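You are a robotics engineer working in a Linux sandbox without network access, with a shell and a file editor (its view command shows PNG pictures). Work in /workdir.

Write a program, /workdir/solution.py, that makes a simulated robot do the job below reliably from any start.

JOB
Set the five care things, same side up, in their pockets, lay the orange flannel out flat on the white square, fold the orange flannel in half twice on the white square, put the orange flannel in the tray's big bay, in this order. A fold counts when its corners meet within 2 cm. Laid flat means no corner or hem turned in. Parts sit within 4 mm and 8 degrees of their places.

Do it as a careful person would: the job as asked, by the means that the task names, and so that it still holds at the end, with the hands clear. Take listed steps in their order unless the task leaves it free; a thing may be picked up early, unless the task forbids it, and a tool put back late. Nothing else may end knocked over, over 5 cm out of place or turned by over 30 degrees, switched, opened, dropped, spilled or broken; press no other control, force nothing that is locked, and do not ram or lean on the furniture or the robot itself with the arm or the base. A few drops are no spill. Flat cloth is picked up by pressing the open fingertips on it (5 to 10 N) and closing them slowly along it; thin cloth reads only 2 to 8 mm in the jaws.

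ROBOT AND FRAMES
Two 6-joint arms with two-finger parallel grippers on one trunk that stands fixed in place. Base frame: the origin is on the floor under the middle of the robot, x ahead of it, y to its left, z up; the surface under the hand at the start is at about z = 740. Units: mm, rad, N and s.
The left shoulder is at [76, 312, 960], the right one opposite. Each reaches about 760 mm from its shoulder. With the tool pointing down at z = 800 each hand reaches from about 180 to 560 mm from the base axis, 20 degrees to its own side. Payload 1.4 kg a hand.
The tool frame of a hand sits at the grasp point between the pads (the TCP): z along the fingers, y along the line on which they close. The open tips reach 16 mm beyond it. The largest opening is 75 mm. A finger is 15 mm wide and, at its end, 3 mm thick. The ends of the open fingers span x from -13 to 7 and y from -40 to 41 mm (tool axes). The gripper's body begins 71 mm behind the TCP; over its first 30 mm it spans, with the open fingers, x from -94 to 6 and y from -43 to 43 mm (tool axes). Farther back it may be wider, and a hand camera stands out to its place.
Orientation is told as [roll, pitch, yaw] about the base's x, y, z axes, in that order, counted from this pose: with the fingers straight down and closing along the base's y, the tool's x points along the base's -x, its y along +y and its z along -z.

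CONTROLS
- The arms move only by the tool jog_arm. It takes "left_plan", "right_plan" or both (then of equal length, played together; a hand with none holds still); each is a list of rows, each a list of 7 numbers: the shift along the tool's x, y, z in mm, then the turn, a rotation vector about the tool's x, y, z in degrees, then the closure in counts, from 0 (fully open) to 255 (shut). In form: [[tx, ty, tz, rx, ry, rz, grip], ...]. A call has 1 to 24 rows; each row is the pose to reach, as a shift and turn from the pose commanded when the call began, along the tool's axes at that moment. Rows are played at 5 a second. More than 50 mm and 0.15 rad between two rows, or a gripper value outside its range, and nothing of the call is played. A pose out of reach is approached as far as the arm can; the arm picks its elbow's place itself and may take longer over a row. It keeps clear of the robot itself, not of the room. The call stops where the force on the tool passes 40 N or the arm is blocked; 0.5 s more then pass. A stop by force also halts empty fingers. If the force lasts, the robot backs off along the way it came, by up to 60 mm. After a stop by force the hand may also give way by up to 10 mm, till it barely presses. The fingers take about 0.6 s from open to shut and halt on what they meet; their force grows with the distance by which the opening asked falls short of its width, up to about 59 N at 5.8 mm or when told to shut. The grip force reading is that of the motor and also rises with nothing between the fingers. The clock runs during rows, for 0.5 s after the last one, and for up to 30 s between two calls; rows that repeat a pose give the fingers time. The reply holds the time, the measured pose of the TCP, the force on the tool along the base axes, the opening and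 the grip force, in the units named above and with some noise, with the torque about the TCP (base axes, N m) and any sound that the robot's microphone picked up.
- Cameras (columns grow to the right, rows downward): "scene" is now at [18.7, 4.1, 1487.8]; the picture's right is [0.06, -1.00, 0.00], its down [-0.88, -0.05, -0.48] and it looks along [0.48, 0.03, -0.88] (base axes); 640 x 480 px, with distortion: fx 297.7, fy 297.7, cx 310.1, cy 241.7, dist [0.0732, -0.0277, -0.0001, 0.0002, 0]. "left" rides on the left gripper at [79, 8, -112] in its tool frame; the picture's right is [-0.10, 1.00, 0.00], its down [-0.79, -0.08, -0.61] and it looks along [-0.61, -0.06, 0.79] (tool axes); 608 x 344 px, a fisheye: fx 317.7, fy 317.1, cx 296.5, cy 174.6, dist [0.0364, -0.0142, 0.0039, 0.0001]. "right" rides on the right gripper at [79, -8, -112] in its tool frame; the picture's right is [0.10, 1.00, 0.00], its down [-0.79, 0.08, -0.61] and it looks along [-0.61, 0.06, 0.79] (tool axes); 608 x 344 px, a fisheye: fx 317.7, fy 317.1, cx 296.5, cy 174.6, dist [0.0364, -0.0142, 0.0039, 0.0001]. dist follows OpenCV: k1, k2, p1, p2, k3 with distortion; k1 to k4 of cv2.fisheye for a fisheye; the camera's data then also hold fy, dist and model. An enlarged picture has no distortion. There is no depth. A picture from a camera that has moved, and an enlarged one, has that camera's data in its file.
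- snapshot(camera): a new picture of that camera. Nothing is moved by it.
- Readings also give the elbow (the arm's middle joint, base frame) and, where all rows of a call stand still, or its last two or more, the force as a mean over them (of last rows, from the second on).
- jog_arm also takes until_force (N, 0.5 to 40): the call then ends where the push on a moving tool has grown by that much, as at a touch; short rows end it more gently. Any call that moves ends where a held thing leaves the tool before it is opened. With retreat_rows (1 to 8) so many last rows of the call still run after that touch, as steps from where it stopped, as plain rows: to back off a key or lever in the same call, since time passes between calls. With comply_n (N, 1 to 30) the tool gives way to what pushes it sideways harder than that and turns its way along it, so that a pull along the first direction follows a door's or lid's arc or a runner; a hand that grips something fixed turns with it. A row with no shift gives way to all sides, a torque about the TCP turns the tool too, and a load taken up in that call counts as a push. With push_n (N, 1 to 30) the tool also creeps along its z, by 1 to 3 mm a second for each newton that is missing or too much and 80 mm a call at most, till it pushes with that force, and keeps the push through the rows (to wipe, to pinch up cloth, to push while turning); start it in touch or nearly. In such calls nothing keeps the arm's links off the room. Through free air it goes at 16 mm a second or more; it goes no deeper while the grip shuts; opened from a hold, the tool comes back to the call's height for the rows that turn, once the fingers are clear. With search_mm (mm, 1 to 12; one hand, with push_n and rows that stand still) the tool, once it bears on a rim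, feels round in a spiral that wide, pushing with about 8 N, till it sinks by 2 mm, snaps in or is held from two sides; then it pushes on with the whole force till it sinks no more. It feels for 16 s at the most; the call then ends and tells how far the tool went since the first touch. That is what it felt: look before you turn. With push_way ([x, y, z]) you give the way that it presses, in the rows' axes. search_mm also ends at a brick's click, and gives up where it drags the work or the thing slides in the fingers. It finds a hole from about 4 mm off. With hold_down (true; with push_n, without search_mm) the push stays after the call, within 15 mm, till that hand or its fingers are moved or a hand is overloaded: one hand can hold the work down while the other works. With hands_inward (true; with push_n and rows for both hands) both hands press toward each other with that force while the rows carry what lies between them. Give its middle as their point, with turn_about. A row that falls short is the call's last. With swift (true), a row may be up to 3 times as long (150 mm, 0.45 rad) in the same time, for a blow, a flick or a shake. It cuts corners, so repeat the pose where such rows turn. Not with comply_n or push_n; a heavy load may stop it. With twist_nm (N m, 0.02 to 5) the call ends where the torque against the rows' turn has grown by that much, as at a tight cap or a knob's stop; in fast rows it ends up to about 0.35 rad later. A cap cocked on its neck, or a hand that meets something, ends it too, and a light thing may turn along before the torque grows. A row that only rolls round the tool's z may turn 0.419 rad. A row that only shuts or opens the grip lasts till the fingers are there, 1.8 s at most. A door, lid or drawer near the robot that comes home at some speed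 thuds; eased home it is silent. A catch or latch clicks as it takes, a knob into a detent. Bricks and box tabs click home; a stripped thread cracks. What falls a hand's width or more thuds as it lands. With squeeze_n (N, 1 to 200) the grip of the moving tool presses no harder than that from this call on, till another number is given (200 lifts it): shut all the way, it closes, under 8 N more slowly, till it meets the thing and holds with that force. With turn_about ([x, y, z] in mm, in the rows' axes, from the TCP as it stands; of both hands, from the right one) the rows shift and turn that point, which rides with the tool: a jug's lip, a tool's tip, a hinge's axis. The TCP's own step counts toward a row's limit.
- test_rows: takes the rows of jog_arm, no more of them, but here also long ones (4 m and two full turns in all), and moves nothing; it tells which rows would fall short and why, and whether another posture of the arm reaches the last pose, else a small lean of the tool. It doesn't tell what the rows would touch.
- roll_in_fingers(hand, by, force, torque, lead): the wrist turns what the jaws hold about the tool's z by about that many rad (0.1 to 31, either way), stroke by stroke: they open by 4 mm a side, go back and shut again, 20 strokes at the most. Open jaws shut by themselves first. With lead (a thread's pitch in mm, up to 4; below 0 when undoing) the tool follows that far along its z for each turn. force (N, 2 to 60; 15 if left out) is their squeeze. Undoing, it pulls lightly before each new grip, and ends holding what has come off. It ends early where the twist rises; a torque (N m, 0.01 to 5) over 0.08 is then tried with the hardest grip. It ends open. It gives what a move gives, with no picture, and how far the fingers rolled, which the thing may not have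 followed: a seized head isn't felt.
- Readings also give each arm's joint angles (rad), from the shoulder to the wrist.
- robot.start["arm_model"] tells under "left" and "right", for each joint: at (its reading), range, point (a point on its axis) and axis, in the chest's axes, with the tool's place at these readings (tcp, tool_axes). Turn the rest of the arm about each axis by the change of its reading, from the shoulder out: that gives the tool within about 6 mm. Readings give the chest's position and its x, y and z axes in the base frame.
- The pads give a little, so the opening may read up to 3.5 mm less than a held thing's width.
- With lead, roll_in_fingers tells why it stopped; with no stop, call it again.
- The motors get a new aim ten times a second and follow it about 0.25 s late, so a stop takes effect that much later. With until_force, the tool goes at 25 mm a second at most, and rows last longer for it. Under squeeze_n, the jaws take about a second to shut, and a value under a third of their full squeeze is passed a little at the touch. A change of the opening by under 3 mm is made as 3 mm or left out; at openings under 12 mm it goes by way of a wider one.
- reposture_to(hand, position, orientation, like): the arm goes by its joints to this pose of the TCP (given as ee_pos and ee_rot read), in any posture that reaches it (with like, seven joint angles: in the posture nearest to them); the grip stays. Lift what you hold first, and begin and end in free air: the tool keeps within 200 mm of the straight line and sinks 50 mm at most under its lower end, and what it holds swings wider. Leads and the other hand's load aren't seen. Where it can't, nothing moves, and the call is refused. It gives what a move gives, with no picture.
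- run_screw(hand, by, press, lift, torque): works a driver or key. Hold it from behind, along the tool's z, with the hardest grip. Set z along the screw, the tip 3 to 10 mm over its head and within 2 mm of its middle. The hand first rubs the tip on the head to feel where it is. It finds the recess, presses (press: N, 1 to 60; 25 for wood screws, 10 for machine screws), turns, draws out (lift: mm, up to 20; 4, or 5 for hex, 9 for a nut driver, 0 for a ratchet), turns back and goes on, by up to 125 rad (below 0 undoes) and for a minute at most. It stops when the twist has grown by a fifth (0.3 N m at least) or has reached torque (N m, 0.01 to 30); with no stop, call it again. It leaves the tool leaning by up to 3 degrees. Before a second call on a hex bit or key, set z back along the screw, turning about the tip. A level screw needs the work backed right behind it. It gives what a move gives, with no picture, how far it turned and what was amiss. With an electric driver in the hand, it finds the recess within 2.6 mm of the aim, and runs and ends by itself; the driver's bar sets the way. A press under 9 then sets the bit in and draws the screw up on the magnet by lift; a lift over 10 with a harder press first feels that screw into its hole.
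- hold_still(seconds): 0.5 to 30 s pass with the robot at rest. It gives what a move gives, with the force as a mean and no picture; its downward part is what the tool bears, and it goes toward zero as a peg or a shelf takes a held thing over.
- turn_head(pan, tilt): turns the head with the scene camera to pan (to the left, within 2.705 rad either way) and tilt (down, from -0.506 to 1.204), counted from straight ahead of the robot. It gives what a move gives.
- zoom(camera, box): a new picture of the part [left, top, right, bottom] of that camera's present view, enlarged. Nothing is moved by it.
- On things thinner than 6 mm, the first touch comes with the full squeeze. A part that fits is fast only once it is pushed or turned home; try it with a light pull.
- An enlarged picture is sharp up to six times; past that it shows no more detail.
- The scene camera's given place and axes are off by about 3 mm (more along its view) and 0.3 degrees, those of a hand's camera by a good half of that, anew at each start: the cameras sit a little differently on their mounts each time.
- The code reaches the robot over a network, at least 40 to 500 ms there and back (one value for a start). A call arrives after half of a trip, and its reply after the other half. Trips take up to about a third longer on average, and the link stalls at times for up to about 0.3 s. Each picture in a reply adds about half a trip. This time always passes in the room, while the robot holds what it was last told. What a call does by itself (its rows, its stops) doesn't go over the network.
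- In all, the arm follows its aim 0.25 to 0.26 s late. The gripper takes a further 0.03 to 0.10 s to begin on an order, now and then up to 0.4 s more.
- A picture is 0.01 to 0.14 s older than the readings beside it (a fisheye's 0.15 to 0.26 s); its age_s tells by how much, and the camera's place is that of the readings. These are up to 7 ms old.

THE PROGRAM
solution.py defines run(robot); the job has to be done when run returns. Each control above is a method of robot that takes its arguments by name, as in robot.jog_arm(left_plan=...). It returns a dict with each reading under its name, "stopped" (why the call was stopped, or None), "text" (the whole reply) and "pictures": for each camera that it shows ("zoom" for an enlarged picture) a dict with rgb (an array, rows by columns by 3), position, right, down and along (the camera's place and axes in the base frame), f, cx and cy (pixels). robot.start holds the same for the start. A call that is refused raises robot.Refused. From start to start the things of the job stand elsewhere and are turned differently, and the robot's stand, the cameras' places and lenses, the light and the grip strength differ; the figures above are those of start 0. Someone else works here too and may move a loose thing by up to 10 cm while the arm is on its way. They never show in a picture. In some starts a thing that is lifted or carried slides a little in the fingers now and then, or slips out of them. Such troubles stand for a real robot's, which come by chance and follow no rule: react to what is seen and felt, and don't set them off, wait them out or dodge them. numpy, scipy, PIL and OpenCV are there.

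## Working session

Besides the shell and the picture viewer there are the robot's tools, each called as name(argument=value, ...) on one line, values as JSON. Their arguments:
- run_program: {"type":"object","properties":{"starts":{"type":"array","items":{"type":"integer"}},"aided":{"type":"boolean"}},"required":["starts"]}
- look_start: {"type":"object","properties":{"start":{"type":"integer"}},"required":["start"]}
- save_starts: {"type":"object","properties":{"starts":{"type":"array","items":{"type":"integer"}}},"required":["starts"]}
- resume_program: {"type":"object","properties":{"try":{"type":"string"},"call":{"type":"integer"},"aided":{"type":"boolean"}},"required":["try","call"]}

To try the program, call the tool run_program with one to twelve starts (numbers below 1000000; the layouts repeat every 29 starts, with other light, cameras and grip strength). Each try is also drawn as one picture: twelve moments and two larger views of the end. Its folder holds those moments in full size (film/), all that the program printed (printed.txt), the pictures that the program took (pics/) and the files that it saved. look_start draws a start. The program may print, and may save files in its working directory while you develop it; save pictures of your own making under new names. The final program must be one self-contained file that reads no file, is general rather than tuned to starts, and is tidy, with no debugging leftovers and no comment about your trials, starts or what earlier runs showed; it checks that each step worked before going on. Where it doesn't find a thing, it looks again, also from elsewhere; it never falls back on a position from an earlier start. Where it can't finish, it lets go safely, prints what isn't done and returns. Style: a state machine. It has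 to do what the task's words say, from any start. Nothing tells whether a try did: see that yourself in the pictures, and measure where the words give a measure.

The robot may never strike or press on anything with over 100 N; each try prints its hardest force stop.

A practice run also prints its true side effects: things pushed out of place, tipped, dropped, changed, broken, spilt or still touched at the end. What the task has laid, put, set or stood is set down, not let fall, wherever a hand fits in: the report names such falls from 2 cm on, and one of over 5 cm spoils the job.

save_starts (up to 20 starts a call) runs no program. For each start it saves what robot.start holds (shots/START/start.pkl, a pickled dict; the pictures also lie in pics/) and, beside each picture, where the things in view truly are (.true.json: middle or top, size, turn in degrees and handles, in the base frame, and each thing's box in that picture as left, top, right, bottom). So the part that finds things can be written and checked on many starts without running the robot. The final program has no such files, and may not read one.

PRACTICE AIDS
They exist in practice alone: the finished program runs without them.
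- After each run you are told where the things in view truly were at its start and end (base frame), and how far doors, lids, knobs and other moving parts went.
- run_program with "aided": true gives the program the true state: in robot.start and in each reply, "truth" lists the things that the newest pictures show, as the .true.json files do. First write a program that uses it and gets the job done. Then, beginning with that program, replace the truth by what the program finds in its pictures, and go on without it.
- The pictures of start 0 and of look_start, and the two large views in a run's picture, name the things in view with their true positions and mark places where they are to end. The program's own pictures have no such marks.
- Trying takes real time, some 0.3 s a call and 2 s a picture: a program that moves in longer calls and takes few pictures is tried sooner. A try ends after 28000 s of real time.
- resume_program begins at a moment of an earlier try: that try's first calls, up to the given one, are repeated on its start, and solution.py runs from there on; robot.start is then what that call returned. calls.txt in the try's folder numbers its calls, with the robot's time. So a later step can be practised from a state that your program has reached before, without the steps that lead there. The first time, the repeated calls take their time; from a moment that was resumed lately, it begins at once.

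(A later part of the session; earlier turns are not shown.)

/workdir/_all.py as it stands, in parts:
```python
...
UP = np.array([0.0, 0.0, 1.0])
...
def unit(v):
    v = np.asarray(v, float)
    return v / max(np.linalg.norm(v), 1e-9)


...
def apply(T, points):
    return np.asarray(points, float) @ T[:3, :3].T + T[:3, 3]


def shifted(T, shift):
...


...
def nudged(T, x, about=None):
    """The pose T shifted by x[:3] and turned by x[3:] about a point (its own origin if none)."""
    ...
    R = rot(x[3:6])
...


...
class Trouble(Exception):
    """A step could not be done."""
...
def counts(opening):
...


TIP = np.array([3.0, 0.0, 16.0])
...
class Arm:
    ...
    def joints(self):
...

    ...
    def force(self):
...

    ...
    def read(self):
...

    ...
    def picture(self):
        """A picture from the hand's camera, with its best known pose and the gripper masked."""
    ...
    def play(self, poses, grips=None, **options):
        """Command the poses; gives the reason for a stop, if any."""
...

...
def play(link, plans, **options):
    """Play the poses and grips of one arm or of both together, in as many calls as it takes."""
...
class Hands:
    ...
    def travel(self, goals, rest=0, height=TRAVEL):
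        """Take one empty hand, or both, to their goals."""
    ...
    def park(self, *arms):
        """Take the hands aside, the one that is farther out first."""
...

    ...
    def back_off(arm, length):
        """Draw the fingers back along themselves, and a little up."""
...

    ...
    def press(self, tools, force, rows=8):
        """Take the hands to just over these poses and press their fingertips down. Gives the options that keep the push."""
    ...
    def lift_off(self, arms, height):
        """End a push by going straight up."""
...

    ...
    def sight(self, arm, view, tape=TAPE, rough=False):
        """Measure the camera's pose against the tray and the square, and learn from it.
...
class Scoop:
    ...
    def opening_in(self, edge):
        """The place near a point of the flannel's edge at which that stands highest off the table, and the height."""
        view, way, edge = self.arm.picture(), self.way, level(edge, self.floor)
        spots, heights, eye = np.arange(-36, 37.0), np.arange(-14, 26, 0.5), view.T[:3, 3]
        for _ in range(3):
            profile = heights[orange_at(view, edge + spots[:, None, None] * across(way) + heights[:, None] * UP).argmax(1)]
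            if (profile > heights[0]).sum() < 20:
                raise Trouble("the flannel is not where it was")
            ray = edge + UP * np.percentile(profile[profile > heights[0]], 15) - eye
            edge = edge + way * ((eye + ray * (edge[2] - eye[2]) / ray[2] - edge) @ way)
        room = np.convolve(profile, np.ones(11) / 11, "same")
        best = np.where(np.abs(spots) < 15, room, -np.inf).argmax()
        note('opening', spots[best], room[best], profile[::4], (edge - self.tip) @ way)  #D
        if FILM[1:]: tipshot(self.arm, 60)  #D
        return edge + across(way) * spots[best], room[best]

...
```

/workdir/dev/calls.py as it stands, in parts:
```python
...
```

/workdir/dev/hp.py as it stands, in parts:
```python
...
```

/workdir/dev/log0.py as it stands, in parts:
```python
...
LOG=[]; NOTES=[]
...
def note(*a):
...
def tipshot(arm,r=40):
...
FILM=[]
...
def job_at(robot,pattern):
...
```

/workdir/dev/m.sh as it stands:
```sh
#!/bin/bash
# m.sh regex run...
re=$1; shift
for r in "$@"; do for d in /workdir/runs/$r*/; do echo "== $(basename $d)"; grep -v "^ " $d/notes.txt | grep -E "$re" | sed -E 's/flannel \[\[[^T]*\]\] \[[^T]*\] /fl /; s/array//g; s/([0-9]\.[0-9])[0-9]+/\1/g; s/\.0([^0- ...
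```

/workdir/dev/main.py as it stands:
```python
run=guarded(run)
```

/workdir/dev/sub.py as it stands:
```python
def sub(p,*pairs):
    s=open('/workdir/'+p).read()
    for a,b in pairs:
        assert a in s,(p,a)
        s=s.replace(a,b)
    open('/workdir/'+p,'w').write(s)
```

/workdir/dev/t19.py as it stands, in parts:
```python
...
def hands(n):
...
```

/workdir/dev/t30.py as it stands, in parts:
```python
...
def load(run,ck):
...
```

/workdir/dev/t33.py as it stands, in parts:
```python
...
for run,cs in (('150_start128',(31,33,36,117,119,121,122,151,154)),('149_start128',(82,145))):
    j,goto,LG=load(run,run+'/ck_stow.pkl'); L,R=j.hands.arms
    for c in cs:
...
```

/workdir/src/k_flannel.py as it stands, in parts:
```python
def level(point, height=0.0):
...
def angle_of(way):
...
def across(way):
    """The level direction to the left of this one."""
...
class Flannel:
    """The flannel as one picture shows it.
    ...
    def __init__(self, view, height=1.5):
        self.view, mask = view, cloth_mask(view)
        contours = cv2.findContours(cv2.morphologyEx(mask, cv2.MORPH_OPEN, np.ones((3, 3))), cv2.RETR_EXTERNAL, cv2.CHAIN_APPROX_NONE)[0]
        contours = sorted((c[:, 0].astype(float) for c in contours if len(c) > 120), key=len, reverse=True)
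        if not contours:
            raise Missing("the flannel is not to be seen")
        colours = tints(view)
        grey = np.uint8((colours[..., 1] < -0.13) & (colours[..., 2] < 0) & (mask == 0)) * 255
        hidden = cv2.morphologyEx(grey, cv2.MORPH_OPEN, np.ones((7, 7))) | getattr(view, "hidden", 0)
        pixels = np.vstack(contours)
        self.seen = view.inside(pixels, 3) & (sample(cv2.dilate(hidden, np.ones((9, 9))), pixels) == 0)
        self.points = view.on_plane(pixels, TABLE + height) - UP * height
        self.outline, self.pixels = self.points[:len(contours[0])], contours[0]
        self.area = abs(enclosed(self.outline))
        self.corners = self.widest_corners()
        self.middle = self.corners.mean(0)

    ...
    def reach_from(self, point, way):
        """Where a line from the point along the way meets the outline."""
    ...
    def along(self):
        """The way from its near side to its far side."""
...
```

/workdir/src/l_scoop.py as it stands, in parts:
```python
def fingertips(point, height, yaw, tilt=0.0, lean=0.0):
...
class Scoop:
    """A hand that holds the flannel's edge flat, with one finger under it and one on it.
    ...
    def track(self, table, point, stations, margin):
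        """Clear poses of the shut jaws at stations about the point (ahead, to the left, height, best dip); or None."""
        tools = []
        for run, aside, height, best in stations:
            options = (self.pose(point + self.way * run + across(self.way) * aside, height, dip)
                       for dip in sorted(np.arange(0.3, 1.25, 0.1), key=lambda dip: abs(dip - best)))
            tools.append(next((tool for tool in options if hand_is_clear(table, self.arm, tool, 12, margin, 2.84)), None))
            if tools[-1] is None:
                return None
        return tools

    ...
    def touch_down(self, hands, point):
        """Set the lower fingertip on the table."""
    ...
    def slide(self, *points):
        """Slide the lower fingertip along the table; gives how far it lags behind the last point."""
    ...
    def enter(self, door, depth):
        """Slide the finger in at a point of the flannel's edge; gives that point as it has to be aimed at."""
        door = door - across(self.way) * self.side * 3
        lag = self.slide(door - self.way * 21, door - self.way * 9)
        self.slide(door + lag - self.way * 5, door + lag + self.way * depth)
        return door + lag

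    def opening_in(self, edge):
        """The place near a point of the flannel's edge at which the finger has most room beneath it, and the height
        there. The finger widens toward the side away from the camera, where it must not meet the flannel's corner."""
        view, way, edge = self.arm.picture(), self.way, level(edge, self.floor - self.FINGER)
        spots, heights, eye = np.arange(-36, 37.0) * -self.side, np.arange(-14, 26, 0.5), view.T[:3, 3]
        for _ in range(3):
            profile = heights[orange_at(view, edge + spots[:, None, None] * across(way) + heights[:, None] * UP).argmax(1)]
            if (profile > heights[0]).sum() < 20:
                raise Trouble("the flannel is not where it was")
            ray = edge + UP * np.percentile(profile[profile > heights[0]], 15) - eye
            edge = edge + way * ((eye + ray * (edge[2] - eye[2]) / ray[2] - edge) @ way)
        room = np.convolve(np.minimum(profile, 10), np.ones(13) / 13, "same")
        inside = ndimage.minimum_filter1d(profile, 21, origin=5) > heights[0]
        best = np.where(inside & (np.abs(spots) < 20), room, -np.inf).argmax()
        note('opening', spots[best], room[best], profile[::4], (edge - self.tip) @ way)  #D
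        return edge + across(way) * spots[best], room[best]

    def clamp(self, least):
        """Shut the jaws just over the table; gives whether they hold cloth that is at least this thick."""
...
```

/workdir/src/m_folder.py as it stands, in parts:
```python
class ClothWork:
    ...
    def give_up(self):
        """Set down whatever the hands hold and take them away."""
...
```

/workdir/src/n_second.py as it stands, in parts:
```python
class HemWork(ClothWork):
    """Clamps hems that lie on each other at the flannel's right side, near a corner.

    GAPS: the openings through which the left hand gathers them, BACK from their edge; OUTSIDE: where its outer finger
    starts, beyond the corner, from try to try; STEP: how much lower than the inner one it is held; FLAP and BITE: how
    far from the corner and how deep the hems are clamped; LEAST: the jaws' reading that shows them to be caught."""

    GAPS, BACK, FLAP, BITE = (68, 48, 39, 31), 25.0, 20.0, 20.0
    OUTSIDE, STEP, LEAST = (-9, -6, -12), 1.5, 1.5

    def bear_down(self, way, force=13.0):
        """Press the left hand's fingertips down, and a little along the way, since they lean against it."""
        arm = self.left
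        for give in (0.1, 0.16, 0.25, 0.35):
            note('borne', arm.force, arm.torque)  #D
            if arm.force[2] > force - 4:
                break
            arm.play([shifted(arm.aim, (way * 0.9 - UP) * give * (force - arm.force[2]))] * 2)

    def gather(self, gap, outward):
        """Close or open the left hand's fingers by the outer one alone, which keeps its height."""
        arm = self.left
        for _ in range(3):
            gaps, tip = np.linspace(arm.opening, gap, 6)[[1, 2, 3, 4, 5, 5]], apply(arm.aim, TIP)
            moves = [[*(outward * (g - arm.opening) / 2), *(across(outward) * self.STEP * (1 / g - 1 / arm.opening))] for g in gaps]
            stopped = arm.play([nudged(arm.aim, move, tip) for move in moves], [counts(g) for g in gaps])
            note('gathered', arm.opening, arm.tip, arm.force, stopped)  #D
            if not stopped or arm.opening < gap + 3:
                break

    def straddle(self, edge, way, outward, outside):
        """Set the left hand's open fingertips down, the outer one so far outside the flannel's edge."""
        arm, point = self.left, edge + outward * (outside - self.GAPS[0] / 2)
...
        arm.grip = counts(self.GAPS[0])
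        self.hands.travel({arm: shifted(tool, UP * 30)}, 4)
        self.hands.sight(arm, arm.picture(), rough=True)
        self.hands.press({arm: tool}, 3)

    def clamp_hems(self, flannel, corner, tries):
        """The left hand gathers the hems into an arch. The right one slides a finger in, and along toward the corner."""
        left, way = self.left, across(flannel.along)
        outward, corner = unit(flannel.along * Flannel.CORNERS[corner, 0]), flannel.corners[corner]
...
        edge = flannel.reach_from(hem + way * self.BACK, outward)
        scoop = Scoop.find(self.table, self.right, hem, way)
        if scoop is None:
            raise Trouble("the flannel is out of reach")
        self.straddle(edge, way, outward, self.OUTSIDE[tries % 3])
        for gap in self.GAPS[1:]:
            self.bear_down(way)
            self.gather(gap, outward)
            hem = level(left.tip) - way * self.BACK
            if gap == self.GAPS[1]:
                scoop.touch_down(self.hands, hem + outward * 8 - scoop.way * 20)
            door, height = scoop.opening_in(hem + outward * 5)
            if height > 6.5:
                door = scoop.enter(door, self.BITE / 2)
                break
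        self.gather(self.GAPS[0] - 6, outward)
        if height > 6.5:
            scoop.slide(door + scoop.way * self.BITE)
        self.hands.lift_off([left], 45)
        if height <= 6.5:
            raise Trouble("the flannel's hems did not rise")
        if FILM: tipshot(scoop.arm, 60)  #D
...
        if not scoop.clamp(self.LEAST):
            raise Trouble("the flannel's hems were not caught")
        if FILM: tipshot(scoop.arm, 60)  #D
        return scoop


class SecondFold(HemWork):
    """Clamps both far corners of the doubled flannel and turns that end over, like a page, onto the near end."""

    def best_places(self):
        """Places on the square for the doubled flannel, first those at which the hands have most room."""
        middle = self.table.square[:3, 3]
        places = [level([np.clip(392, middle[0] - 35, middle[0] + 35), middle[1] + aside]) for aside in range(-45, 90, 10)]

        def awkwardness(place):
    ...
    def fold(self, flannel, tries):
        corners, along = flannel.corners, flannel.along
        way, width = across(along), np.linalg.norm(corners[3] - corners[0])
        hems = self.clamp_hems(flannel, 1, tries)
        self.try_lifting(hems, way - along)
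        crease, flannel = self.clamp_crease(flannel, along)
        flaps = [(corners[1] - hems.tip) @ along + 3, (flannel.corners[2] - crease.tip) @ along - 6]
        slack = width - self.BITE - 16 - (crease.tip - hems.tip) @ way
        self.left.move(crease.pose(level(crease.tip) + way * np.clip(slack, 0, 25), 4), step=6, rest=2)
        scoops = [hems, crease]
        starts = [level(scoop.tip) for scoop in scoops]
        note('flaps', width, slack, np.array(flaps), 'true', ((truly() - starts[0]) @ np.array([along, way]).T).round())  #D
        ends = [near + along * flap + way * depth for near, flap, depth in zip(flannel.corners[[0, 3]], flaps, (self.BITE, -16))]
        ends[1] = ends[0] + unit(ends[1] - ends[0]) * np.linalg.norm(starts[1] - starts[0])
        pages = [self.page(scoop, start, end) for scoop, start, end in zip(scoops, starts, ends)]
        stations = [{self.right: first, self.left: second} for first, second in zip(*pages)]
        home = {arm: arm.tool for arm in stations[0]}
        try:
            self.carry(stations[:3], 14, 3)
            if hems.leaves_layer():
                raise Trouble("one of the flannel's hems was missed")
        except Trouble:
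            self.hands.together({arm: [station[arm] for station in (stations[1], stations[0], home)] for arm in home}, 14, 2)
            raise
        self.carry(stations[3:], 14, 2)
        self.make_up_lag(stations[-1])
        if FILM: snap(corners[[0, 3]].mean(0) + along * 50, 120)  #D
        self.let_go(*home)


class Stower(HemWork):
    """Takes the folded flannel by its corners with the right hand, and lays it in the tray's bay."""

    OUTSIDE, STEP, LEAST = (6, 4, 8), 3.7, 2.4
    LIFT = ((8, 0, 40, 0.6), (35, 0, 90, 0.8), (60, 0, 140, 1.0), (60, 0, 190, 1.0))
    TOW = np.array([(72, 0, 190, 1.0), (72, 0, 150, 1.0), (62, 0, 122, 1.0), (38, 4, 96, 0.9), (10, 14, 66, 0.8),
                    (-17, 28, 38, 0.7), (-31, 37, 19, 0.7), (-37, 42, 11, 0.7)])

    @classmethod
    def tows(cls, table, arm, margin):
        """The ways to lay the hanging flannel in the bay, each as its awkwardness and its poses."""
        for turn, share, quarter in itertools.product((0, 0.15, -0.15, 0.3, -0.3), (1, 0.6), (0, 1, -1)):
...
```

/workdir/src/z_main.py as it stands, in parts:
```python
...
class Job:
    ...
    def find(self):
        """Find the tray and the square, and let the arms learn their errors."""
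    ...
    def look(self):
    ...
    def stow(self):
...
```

View /workdir/v/o.png

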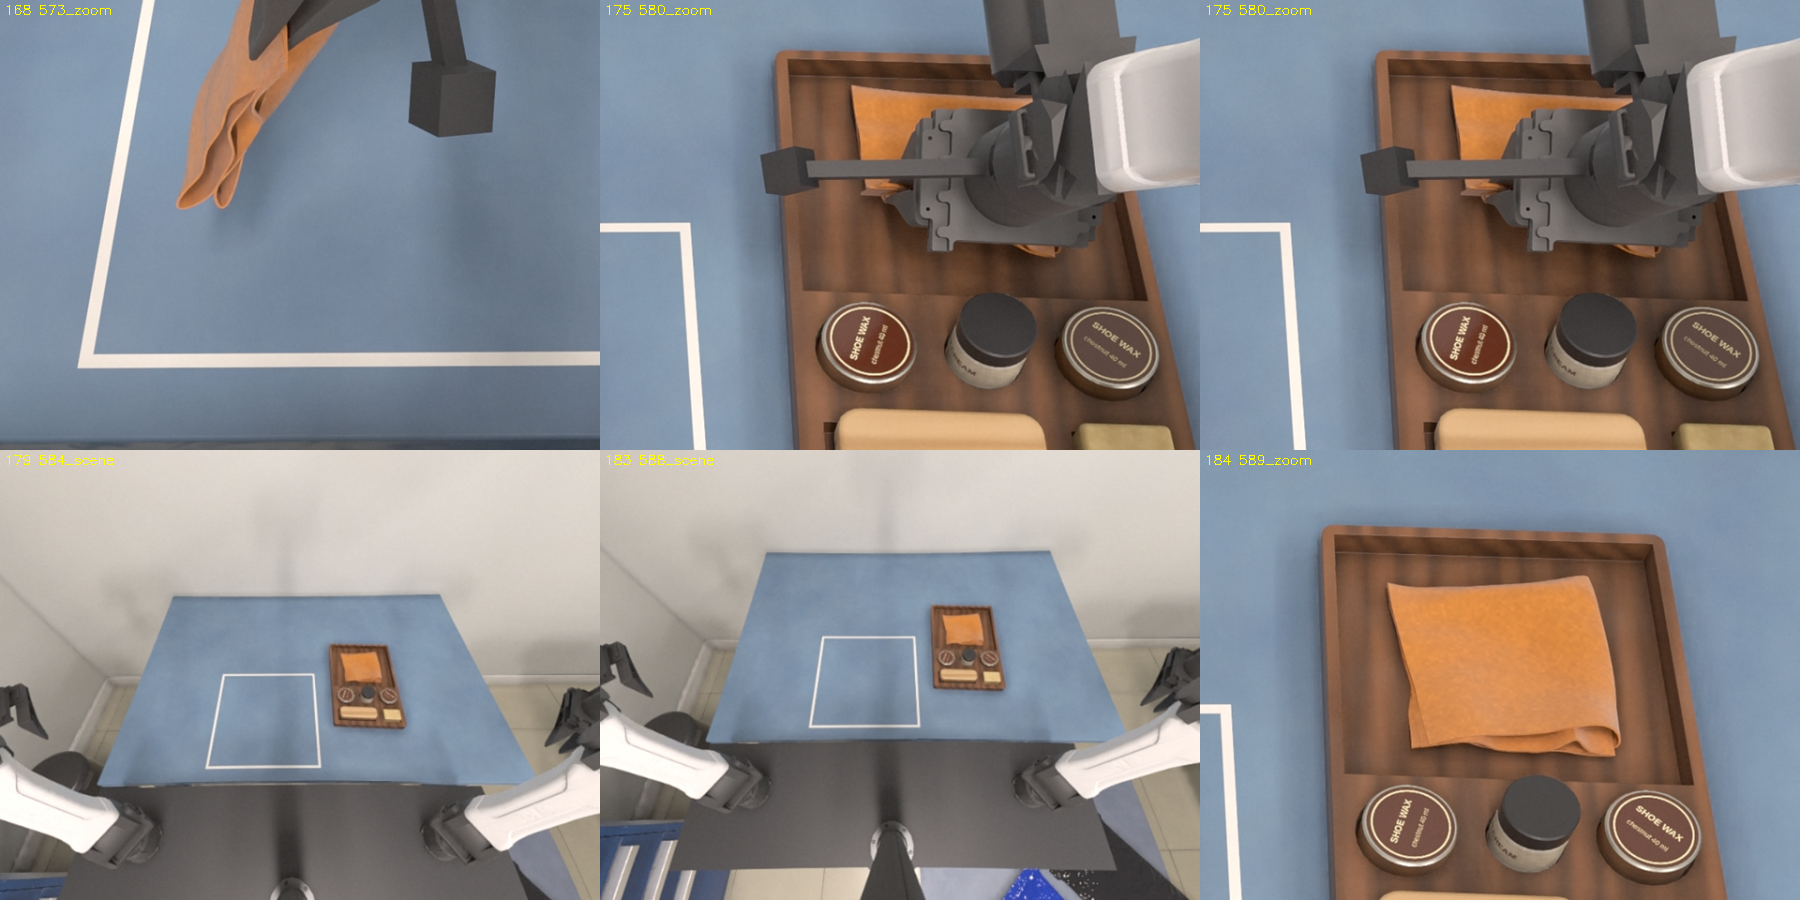

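```bash
cd /workdir && cat > /tmp/e.py <<'E'
exec(open('/workdir/dev/sub.py').read())
sub('src/k_flannel.py',('len(c) > 120','len(c) > 50'))
sub('src/l_scoop.py',
('''        door = door - across(self.way) * self.side * 3
''',''),
('''    def opening_in(self, edge):
        """The place near a point of the flannel's edge at which the finger has most room beneath it, and the height
        there. The finger widens toward the side away from the camera, where it must not meet the flannel's corner."""
''','''    def opening_in(self, edge, reach):
        """The place within reach of a point of the flannel's edge at which that stands highest off the table, and the height."""
'''),
('''np.arange(-36, 37.0) * -self.side''','''np.arange(-36, 37.0)'''),
('''        room = np.convolve(np.minimum(profile, 10), np.ones(13) / 13, "same")
        inside = ndimage.minimum_filter1d(profile, 21, origin=5) > heights[0]
        best = np.where(inside & (np.abs(spots) < 20), room, -np.inf).argmax()
''','''        room = np.convolve(profile, np.ones(11) / 11, "same")
        best = np.where(np.abs(spots) <= reach, room, -np.inf).argmax()
'''),
('''        """Clear poses of the shut jaws at stations about the point (ahead, to the left, height, best dip); or None."""
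''','''        """Clear poses of the shut jaws at stations about the point (ahead, to the left, height, best dip); or None.
        Where they have to dip more, they leave room beneath for the flannel's bend."""
'''),
('''across(self.way) * aside, height, dip)
                       for dip''','''across(self.way) * aside, height + 18 * max(0.0, dip - best), dip)
                       for dip'''))
s=open('src/n_second.py').read(); a=s.index('class HemWork'); b=s.index('class SecondFold')
new='''class HemWork(ClothWork):
    """Clamps hems that lie on each other at the flannel's right side, near a corner.

    GAPS: the openings through which the left hand gathers them, BACK from their edge; STEP: how much lower its outer
    finger is held, to bear hard enough to take the lowest layer along; FLAP and BITE: how far from the corner and
    how deep the hems are clamped; LEAST: the jaws' reading that shows them to be caught."""

    GAPS, BACK, STEP, FLAP, BITE, LEAST = (68, 49, 42), 25.0, 2.0, 20.0, 20.0, 1.5

    def straddle(self, edge, way, outward, inset):
        """Set the left hand's open fingertips on the flannel, the outer one so far inside its edge."""
        arm, point = self.left, edge - outward * (inset + self.GAPS[0] / 2)
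        tool = nudged(fingertips(point, 0, angle_of(-way), 0.65), [0, 0, 0, *(across(outward) * self.STEP / self.GAPS[0])], point)
        arm.grip = counts(self.GAPS[0])
        self.hands.travel({arm: shifted(tool, UP * 30)}, 4)
        self.hands.sight(arm, arm.picture(), rough=True)
        self.hands.press({arm: tool}, 3)

    def bear_down(self, way, force):
        """Press the left hand's fingertips down, and a little along the way, since they lean against it."""
        arm = self.left
        for give in (0.15, 0.2, 0.25, 0.3, 0.35):
            note('borne', arm.force, arm.torque)  #D
            if arm.force[2] > force - 4:
                break
            arm.play([shifted(arm.aim, (way * 0.9 - UP) * give * (force - arm.force[2]))] * 2)

    def gather(self, gap, outward, lead=0.0):
        """Close or open the left hand's fingers by the outer one alone, which keeps its height and takes the flannel
        along. lead: how much farther out the hand is told to go, for the play in its joints."""
        arm = self.left
        for _ in range(3):
            gaps, tip = np.linspace(arm.opening, gap, 6)[[1, 2, 3, 4, 5, 5]], apply(arm.aim, TIP)
            moves = [[*(outward * (lead + (g - arm.opening) / 2)), *(across(outward) * self.STEP * (1 / g - 1 / arm.opening))] for g in gaps]
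            stopped = arm.play([nudged(arm.aim, move, tip) for move in moves], [counts(g) for g in gaps])
            note('gathered', arm.opening, arm.tip, arm.force, stopped)  #D
            if not stopped or abs(arm.opening - gap) < 3:
                break

    def clamp_hems(self, flannel, corner, tries):
        """The left hand gathers the hems into an arch, the right one slides a finger in, and the left one lets the
        arch out again. The right one then slides along toward the corner and shuts."""
        left, way = self.left, across(flannel.along)
        outward, corner = unit(flannel.along * Flannel.CORNERS[corner, 0]), flannel.corners[corner]
        hem = flannel.reach_from(corner - outward * self.FLAP, -way)
        scoop = Scoop.find(self.table, self.right, hem, way)
        if scoop is None:
            raise Trouble("the flannel is out of reach")
        self.straddle(flannel.reach_from(hem + way * self.BACK, outward), way, outward, (10, 14, 7)[tries % 3])
        for gap in self.GAPS[1:]:
            self.bear_down(way, min(27, 18 + 3 * tries))
            self.gather(gap, outward)
            hem = level(left.tip) - way * self.BACK
            if gap == self.GAPS[1]:
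                scoop.touch_down(self.hands, hem + across(way) * 6 - scoop.way * 20)
            door, height = scoop.opening_in(hem, gap / 2 - 11)
            if height > 6:
                door = scoop.enter(door, self.BITE / 2)
                break
        self.gather(self.GAPS[0] - 4, outward, 9)
        if height > 6:
            scoop.slide(door + scoop.way * self.BITE)
        self.hands.lift_off([left], 25)
        self.hands.back_off(left, 55)
        if height <= 6:
            raise Trouble("the flannel's hems did not rise")
        scoop.slide(level(scoop.tip) + outward * max(0.0, (corner - scoop.tip) @ outward - self.FLAP) + way * 2)
        if not scoop.clamp(self.LEAST):
            raise Trouble("the flannel's hems were not caught")
        if FILM: tipshot(scoop.arm, 60)  #D
        return scoop


'''
open('src/n_second.py','w').write(s[:a]+new+s[b:])
sub('src/n_second.py',('''    OUTSIDE, STEP, LEAST = (6, 4, 8), 3.7, 2.4''','''    LEAST = 2.4'''))
E
python3 /tmp/e.py && cat > dev/c2.py <<'E'
@guarded
def run(robot):
    j=job_at(robot,'141_start3/ck_spin.pkl'); f=Stower(j.hands,j.head); FILM.extend([1,1,1])
    try: f.stow(f.look(),0)
    except Trouble as t: note('TROUBLE',t); f.give_up()
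    j.hands.park(); f.look()
E
dev/mk.sh dev/log0.py src/z_main.py dev/c2.py; cd dev; sed -n 1,30p t21.py
```

```text
exec(open('/workdir/dev/data.py').read())
import sys,time
def note(*a): pass
for n in eval(sys.argv[1]):
    t0=time.process_time(); st,t=shot(n); tb=true_table(t); A=fake_arms(st); R=A[1]
    ok=Stower.reaches_bay(tb,R)
    out=[n,apply(tb.tray,BAY_CENTRE)[:2].round(),round(math.degrees(yaw_of(tb.tray))),ok]
    if not ok:
        d=Planner(tb,A).draw_tray(lambda after:Stower.reaches_bay(after.table,R,25))
        out+=[d and (d.arm.side,(d.outcome-tb.tray)[:2,3].round())]
        if d: tb.tray=d.outcome
    tb.things=[Thing(kind, tb.pocket_pose(pocket), pocket) for kind in KINDS for pocket in kind.pockets]
    T=sorted(Stower.tows(tb,R,11),key=lambda t:t[0])
    if T: c,tow=T[0]; out+=[len(T),round(c,2),round(math.degrees(angle_of(tow[0][:3,2]))),''.join('%x'%round(10*math.asin(-t[2,2])) for t in tow)]
    print(*out,round(time.process_time()-t0))
```

resume_program(try="141_start3", call=438, aided=true)

```text
start 3: the program ran to its end; ended at 1002 s after 46 calls; force stops 0; side effects: none; picture: runs/152_start3/film.png
truly, at the start (base frame, mm): wooden care tray middle [393.0, -189.0, 751.0], turned 90.0 degrees; small wax tin middle [714.0, 284.0, 753.0], turned 76.0 degrees; crepe eraser middle [557.0, -420.0, 754.0], turned 129.0 degrees; small wax tin middle [250.0, -471.0, 753.0], turned -49.0 degrees; cream jar middle [355.0, 362.0, 764.0], turned -156.0 degrees; welt brush middle [430.0, 504.0, 758.0], turned 4.0 degrees; orange flannel middle [491.0, 185.0, 749.0], its own corners [[398.0, 99.0, 741.0], [533.0, 30.0, 743.0], [588.0, 272.0, 741.0], [446.0, 336.0, 741.0]], 57% lying open; white square top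 [347.0, 180.0, 740.0], turned -90.0 degrees; tray's big bay top [393.0, -255.0, 745.0], turned 90.0 degrees
truly, at the end (base frame, mm): wooden care tray middle [381.0, -241.0, 751.0], turned 91.0 degrees; small wax tin middle [450.0, -172.0, 762.0], turned -15.0 degrees; crepe eraser middle [310.0, -110.0, 763.0], turned 91.0 degrees; small wax tin middle [313.0, -175.0, 762.0], turned 22.0 degrees; cream jar middle [379.0, -175.0, 773.0], turned 106.0 degrees; welt brush middle [417.0, -107.0, 767.0], turned -89.0 degrees; orange flannel middle [372.0, -304.0, 751.0], its own corners [[313.0, -354.0, 746.0], [311.0, -361.0, 748.0], [304.0, -362.0, 750.0], [305.0, -364.0, 752.0]], 28% lying open; white square top [347.0, 180.0, 740.0], turned -90.0 degrees; tray's big bay top [382.0, -307.0, 745.0], turned 91.0 degrees
```

```bash
cd /workdir; dev/m.sh 'borne|TROUBLE|flannel|opening|gathered|Error|slid|shut|held|towed|beneath|snap' 152; python3 dev/hp.py 152 0 999
```

```text
== 152_start3
[2] fl 126 TRUE2 max 8 rel [1,-3] [-2,1] [-4,2] at [278,65,741]
[7] borne [0,0.7,3.5] [0,0.2,-0]
[8] borne [-0.5,3.5,9.7] [0,0.3,-0.1]
[9] borne [-0.5,2.6,10.8] [-0,0.2,-0]
[10] borne [-1.9,4.3,15.3] [0,0.3,-0.1]
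[11] gathered 47.5 [319.7,88.2,743] [-4.4,2.9,12.1]
[15] opening 10 8.4 [-1,-0.5,0,0,0.5,1,2,2.5,3,3.5,5,7,11,5.5,2,0.5,0.5,2,6.5] 21.1
[16] slid 4.6 -0.5 0.6 [-0.3,-0.7,1.1]
[18] slid 4.6 -1.3 0.7 [0.9,-3.8,2.7]
[20] gathered 63.8 [321.4,85.2,745.9] [2.8,2.1,8.9]
[21] slid 4.6 -2.7 0.5 [1.5,-11.7,6.5]
[25] slid 4.6 2 -6.3 [4,-4.1,4.2]
[28] shut right 3.7 56.9
[33] beneath 0 3.7
[35] snap TRUE2 max 20 rel [-4,2] [-12,6] [-12,6] at [263,137,929]
[38] snap TRUE2 max 18 rel [-4,1] [-11,4] [-11,5] at [346,-279,834]
[39] held [1,-7.2,-1.9]
[40] towed [0.5,0.1,1.6] [-1.1,2.3,2.9]
[41] snap TRUE2 max 17 rel [-4,-4] [-11,-3] [-11,-3] at [314,-349,758]
[46] fl 131 TRUE2 max 14 rel [-2,-7] [-9,-8] [-8,-10] at [313,-354,746]
```

View /workdir/v/o.png

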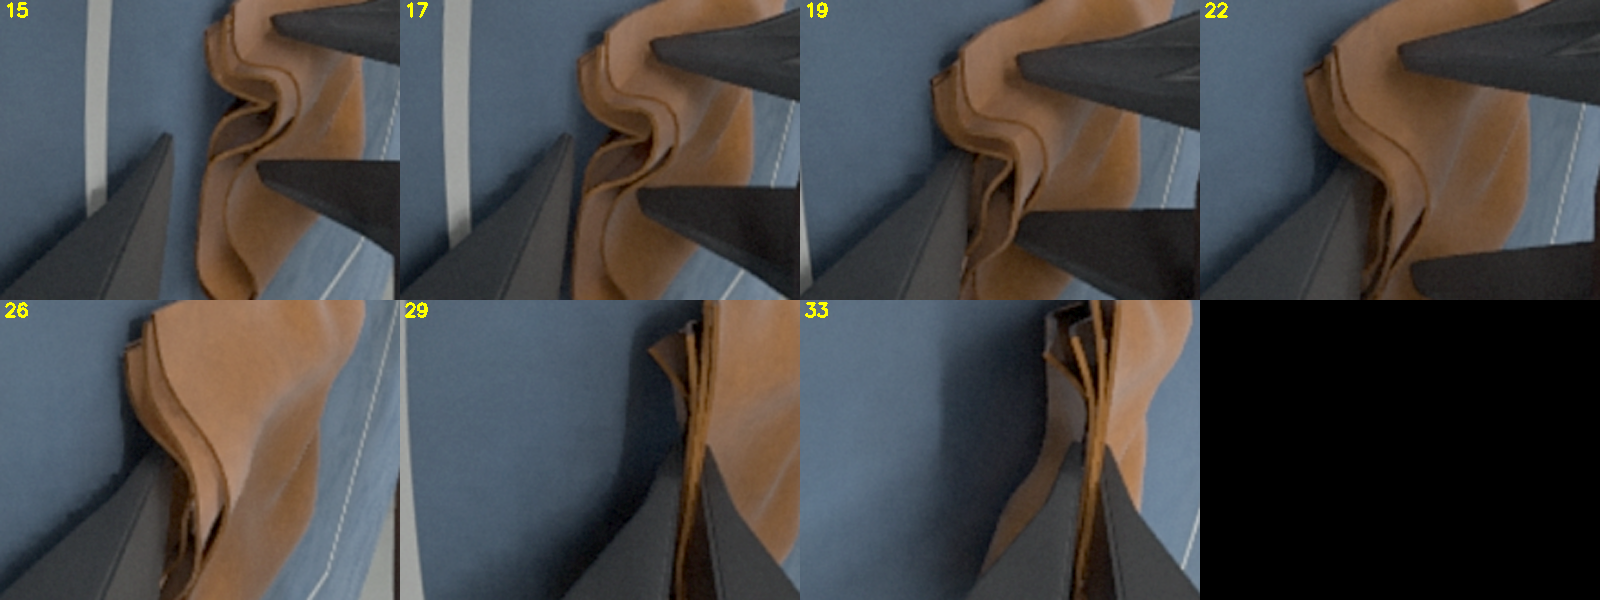

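```bash
cd /workdir/dev && sed -i "s/for run,cs in .*/for run,ck,cs in (('152_start3','141_start3\/ck_spin.pkl',(16,18,20,21,23,24,25)),):/; s/load(run,run+'\/ck_stow.pkl')/load(run,ck)/" t33.py && python3 t33.py; python3 calls.py 152_start3 16 27 left right | cut -c1-140
```

```text
152_start3 16 gap 47.5 d 12.2 L [-31. -24. -25.] R [ 6. 32. 16.] lower tip rel left [ -7. -34.   1.] tilt 40.0 dip 25.0 head 97.0 [-0. -1.  1.]
152_start3 18 gap 47.5 d 10.2 L [-35. -24. -30.] R [ 6. 29.  4.] lower tip rel left [ -8. -16.   2.] tilt 40.0 dip 25.0 head 97.0 [ 1. -4.  3.]
152_start3 20 gap 63.8 d 15.8 L [-42.  32. -40.] R [-24.  39. -15.] lower tip rel left [ -9. -12.  -1.] tilt 41.0 dip 25.0 head 97.0 [ 1. -2.  1.]
152_start3 21 gap 63.9 d 11.2 L [-42.  32. -40.] R [-26.  40. -18.] lower tip rel left [-10.  -5.  -1.] tilt 40.0 dip 25.0 head 97.0 [  2. -12.   7.]
152_start3 23 gap 64.1 d 10.8 L [-35.  32. -30.] R [-22.  38. -12.] lower tip rel left [ -2. -12. -14.] tilt 37.0 dip 25.0 head 97.0 [-0. -0.  1.]
152_start3 24 gap 64.0 d 29.5 L [ -2. -32.  16.] R [ 6. 32. 16.] lower tip rel left [ -2. -45. -68.] tilt 37.0 dip 25.0 head 97.0 [ 0. -1.  1.]
152_start3 25 gap 64.0 d 26.6 L [ -2. -32.  16.] R [ 6. 32. 16.] lower tip rel left [ -3. -42. -68.] tilt 36.0 dip 24.0 head 96.0 [ 4. -4.  4.]
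16 jog_arm l 0 {'push_n': 2} [324.  98. 755.] [ -1. -39. -85.] [-4.  1. 12.] 47.5 
16 jog_arm r 7 {'push_n': 2} [313.  52. 786.] [67.  1.  8.] [0. 0. 1.] 57.9 
17 snapshot
18 jog_arm l 0 {'push_n': 2} [324.  98. 755.] [ -1. -39. -85.] [-4.  2. 12.] 47.5 
18 jog_arm r 8 {'push_n': 2} [312.  70. 786.] [67.  1.  8.] [ 0. -3.  2.] 57.8 
19 snapshot
20 jog_arm l 6 {} [325.  95. 757.] [  5. -39. -89.] [3. 2. 9.] 63.8 
20 jog_arm r 0 {} [311.  70. 786.] [67.  1.  8.] [ 1. -2.  1.] 57.8 
21 jog_arm l 0 {'push_n': 2} [325.  96. 757.] [  4. -39. -88.] [1. 4. 8.] 63.9 
21 jog_arm r 5 {'push_n': 2} [311.  78. 786.] [67.  1.  8.] [  2. -11.   5.] 57.4 
22 snapshot
23 jog_arm l 4 {} [314. 105. 772.] [  2. -36. -86.] [ 2.  2. -1.] 64.1 
23 jog_arm r 0 {} [308.  81. 786.] [67.  1.  8.] [-0. -0.  1.] 57.8 
24 jog_arm l 4 {} [314. 137. 827.] [  2. -36. -87.] [-0. -1. -2.] 64.0 
24 jog_arm r 0 {} [308.  81. 786.] [67.  1.  8.] [ 0. -1.  1.] 57.8 
25 jog_arm l 0 {'push_n': 2} [310. 138. 826.] [  1. -36. -86.] [-0. -1. -1.] 64.0 
25 jog_arm r 6 {'push_n': 2} [302.  84. 786.] [68. -1.  8.] [ 4. -3.  3.] 57.6 
26 snapshot
27 jog_arm l 0 {} [311. 138. 827.] [  1. -36. -86.] [-0. -1. -2.] 64.0 
27 jog_arm r 9 {} [304.  80. 766.] [59.  2.  7.] [-1. -1.  2.] 7.4 
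```

```bash
cd /workdir && cat > /tmp/e.py <<'E'
exec(open('/workdir/dev/sub.py').read())
sub('src/n_second.py',
('''        for gap in self.GAPS[1:]:
            self.bear_down(way, min(27, 18 + 3 * tries))
''','''        force = min(27, 18 + 3 * tries)
        for gap in self.GAPS[1:]:
            self.bear_down(way, force)
'''),
('''        self.gather(self.GAPS[0] - 4, outward, 9)
''','''        self.bear_down(way, force)
        self.gather(self.GAPS[0] - 8, outward, 5)
'''),
('''(corners[1] - hems.tip) @ along + 3, (flannel.corners[2] - crease.tip) @ along - 6]''','''(corners[1] - hems.tip) @ along + 5, (flannel.corners[2] - crease.tip) @ along - 4]'''))
E
python3 /tmp/e.py; dev/mk.sh dev/log0.py src/z_main.py dev/main.py; cat > dev/r.sh <<'E'
#!/bin/bash
cd /workdir; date; dev/m.sh 'STATE (sp|fold|stow|check|fin|rec|stop|look_)|TROUBLE|STUCK|flannel|opening|uneven|flaps|held|towed|out of|Error|beneath|shut|REFUSED|DRAG' $1 | cut -c1-150
python3 - $1 <<'P'
import sys,glob,pickle
d=glob.glob(f'/workdir/runs/{sys.argv[1]}*/')[0]; st,LOG,_=pickle.load(open(d+'log.pkl','rb'))
N=open(d+'notes.txt').read().split('\n'); import re
cs=[int(re.match(r'\[(\d+)',l)[1]) for l in N if re.search(r'\] flannel \[',l)]
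cs=[c for c in cs if LOG[c-1][0]=='zoom'][-12:]
import os; os.system(f'python3 dev/pp.py {sys.argv[1]} 4 450 '+' '.join(f'{c}:f' for c in cs))
P
E
chmod +x dev/r.sh
```

```text
(no output)
```

run_program(starts=[100])

```text
start 100: the program ran to its end; ended at 1159 s after 502 calls; force stops 0; side effects: none; picture: runs/153_start100/film.png
truly, at the start (base frame, mm): wooden care tray middle [493.0, -165.0, 751.0], turned -156.0 degrees; small wax tin middle [672.0, 387.0, 753.0], turned 102.0 degrees; crepe eraser middle [744.0, -374.0, 754.0], turned 64.0 degrees; small wax tin middle [438.0, -421.0, 753.0], turned -173.0 degrees; cream jar middle [372.0, 411.0, 764.0], turned 15.0 degrees; welt brush middle [428.0, 522.0, 758.0], turned -73.0 degrees; orange flannel middle [541.0, 185.0, 749.0], its own corners [[448.0, 99.0, 741.0], [583.0, 30.0, 743.0], [638.0, 272.0, 741.0], [496.0, 336.0, 741.0]], 57% lying open; white square top [397.0, 180.0, 740.0], turned -90.0 degrees; tray's big bay top [554.0, -138.0, 745.0], turned -156.0 degrees
truly, at the end (base frame, mm): wooden care tray middle [493.0, -165.0, 751.0], turned -156.0 degrees; small wax tin middle [406.0, -130.0, 762.0], turned 43.0 degrees; crepe eraser middle [400.0, -282.0, 763.0], turned 23.0 degrees; small wax tin middle [460.0, -255.0, 762.0], turned -158.0 degrees; cream jar middle [433.0, -191.0, 773.0], turned -87.0 degrees; welt brush middle [358.0, -186.0, 767.0], turned -156.0 degrees; orange flannel middle [422.0, 138.0, 743.0], its own corners [[293.0, 71.0, 741.0], [297.0, 69.0, 743.0], [552.0, 92.0, 743.0], [544.0, 84.0, 741.0]], 53% lying open; white square top [397.0, 180.0, 740.0], turned -90.0 degrees; tray's big bay top [554.0, -138.0, 745.0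], turned -156.0 degrees
Trouble: the wax tin is not where it was.
Trouble: the flannel was not pinched up evenly.
Trouble: the flannel was not pinched up evenly.
Trouble: the flannel's hems were not caught.
Trouble: one of the flannel's hems was missed.
Trouble: one of the flannel's hems was missed.
Trouble: one of the flannel's hems was missed.
Trouble: the flannel is out of reach.
Trouble: the flannel is out of reach.
Trouble: the flannel is out of reach.
Trouble: the flannel is out of reach.
Not done: fold the flannel again; put the flannel in the bay; put the tray back (the flannel's corners are not caught).
```

```bash
cd /workdir && dev/r.sh 153
```

```text
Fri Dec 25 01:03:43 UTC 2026
== 153_start100
[0] STATE find 0.0
[38] DRAG crepe eraser True right [765.4,-381.2,772.9] [0.8,-0,-0.5] [-134.1,14.8,-0] [606,-360.6]
[101] TROUBLE the wax tin is not where it was
[195] fl 178 
[195] STATE spread 437.9
[210] fl 249 
[210] STATE spread 483.3
[223] fl 250 
[223] STATE spread 518.9
[223] STATE fold_once 518.9
[233] shut right 2.2 54.3
[234] shut left 2.3 50.4
[236] uneven 3.7 [np.float64(110.3),np.float64(114)] 2.2
[237] uneven -10.1 [np.float64(103.8),np.float64(93.7)] 2.3
[242] TROUBLE the flannel was not pinched up evenly
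[242] STATE recover 561.0
[248] fl 241 
[248] STATE spread 573.2
[262] fl 250 
[262] STATE spread 614.1
[262] STATE fold_once 614.1
[272] shut right 2.2 42.8
[273] shut left 2.2 49.6
[275] uneven 25 [np.float64(88.8),np.float64(113.8)] 2.2
[280] TROUBLE the flannel was not pinched up evenly
[280] STATE recover 655.7
[286] fl 243 
[286] STATE spread 668.1
[300] fl 251 
[300] STATE spread 707.4
[300] STATE fold_once 707.4
[310] shut right 2.2 55.8
[311] shut left 2.2 55.8
[313] uneven 6.7 [np.float64(89.8),np.float64(96.5)] 2.2
[314] uneven -1.2 [np.float64(106.8),np.float64(105.5)] 2.2
[326] fl 176 
[326] STATE fold_again 771.2
[341] fl 178 
[341] STATE fold_again 819.3
[357] opening -13 14 [-14,-14,-14,-14,16,15,14,13,12.5,12.5,13.5,13,12.5,9.5,4,1.5,-0.5,-2,-3.5] 18.8
[366] shut right 0 42.1
[366] TROUBLE the flannel's hems were not caught
[366] STATE recover 875.6
[373] fl 178 
[373] STATE fold_again 892.1
[388] opening 6 18.9 [-14,-14,-14,-14,-14,19.5,18.5,18,18.5,17.5,18,19.5,17.5,7.5,4,1.5,-0.5,-2.5,-4] 16.6
[402] shut right 2.3 51.7
[404] beneath 0.5 2.3
[405] TROUBLE one of the flannel's hems was missed
[405] STATE recover 958.2
[413] fl 177 
[413] STATE fold_again 977.6
[429] opening 6 22.7 [-14,-14,-14,-14,-14,-14,22,19,19.5,20.5,23,24,19,13,6.5,3,0,-2.5,-5] 14.6
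[443] shut right 2.5 47.5
[445] beneath 0.7 2.5
[446] TROUBLE one of the flannel's hems was missed
[446] STATE recover 1046.3
[454] fl 177 
[454] STATE fold_again 1065.7
[469] opening 10 19.9 [-14,-14,-14,-14,-14,-14,-14,19.5,19.5,19,19,19.5,20,18,8.5,4.5,1.5,-1.5,-4] 13.0
[483] shut right 2.3 55.9
[485] beneath 0.3 2.3
[486] TROUBLE one of the flannel's hems was missed
[486] STATE recover 1132.3
[494] fl 178 
[494] STATE fold_again 1152.0
[494] TROUBLE the flannel is out of reach
[494] STATE recover 1152.0
[496] fl 178 
[496] STATE fold_again 1152.0
[496] TROUBLE the flannel is out of reach
[496] STATE recover 1152.0
[498] fl 178 
[498] STATE fold_again 1152.0
[498] TROUBLE the flannel is out of reach
[498] STATE recover 1152.0
[500] fl 179 
[500] STATE fold_again 1152.0
[500] TROUBLE the flannel is out of reach
[500] STATE recover 1152.0
[502] fl 178 
[502] STATE fold_again 1152.0
[502] STUCK the flannel's corners are not caught
[502] STATE stop 1152.0
```

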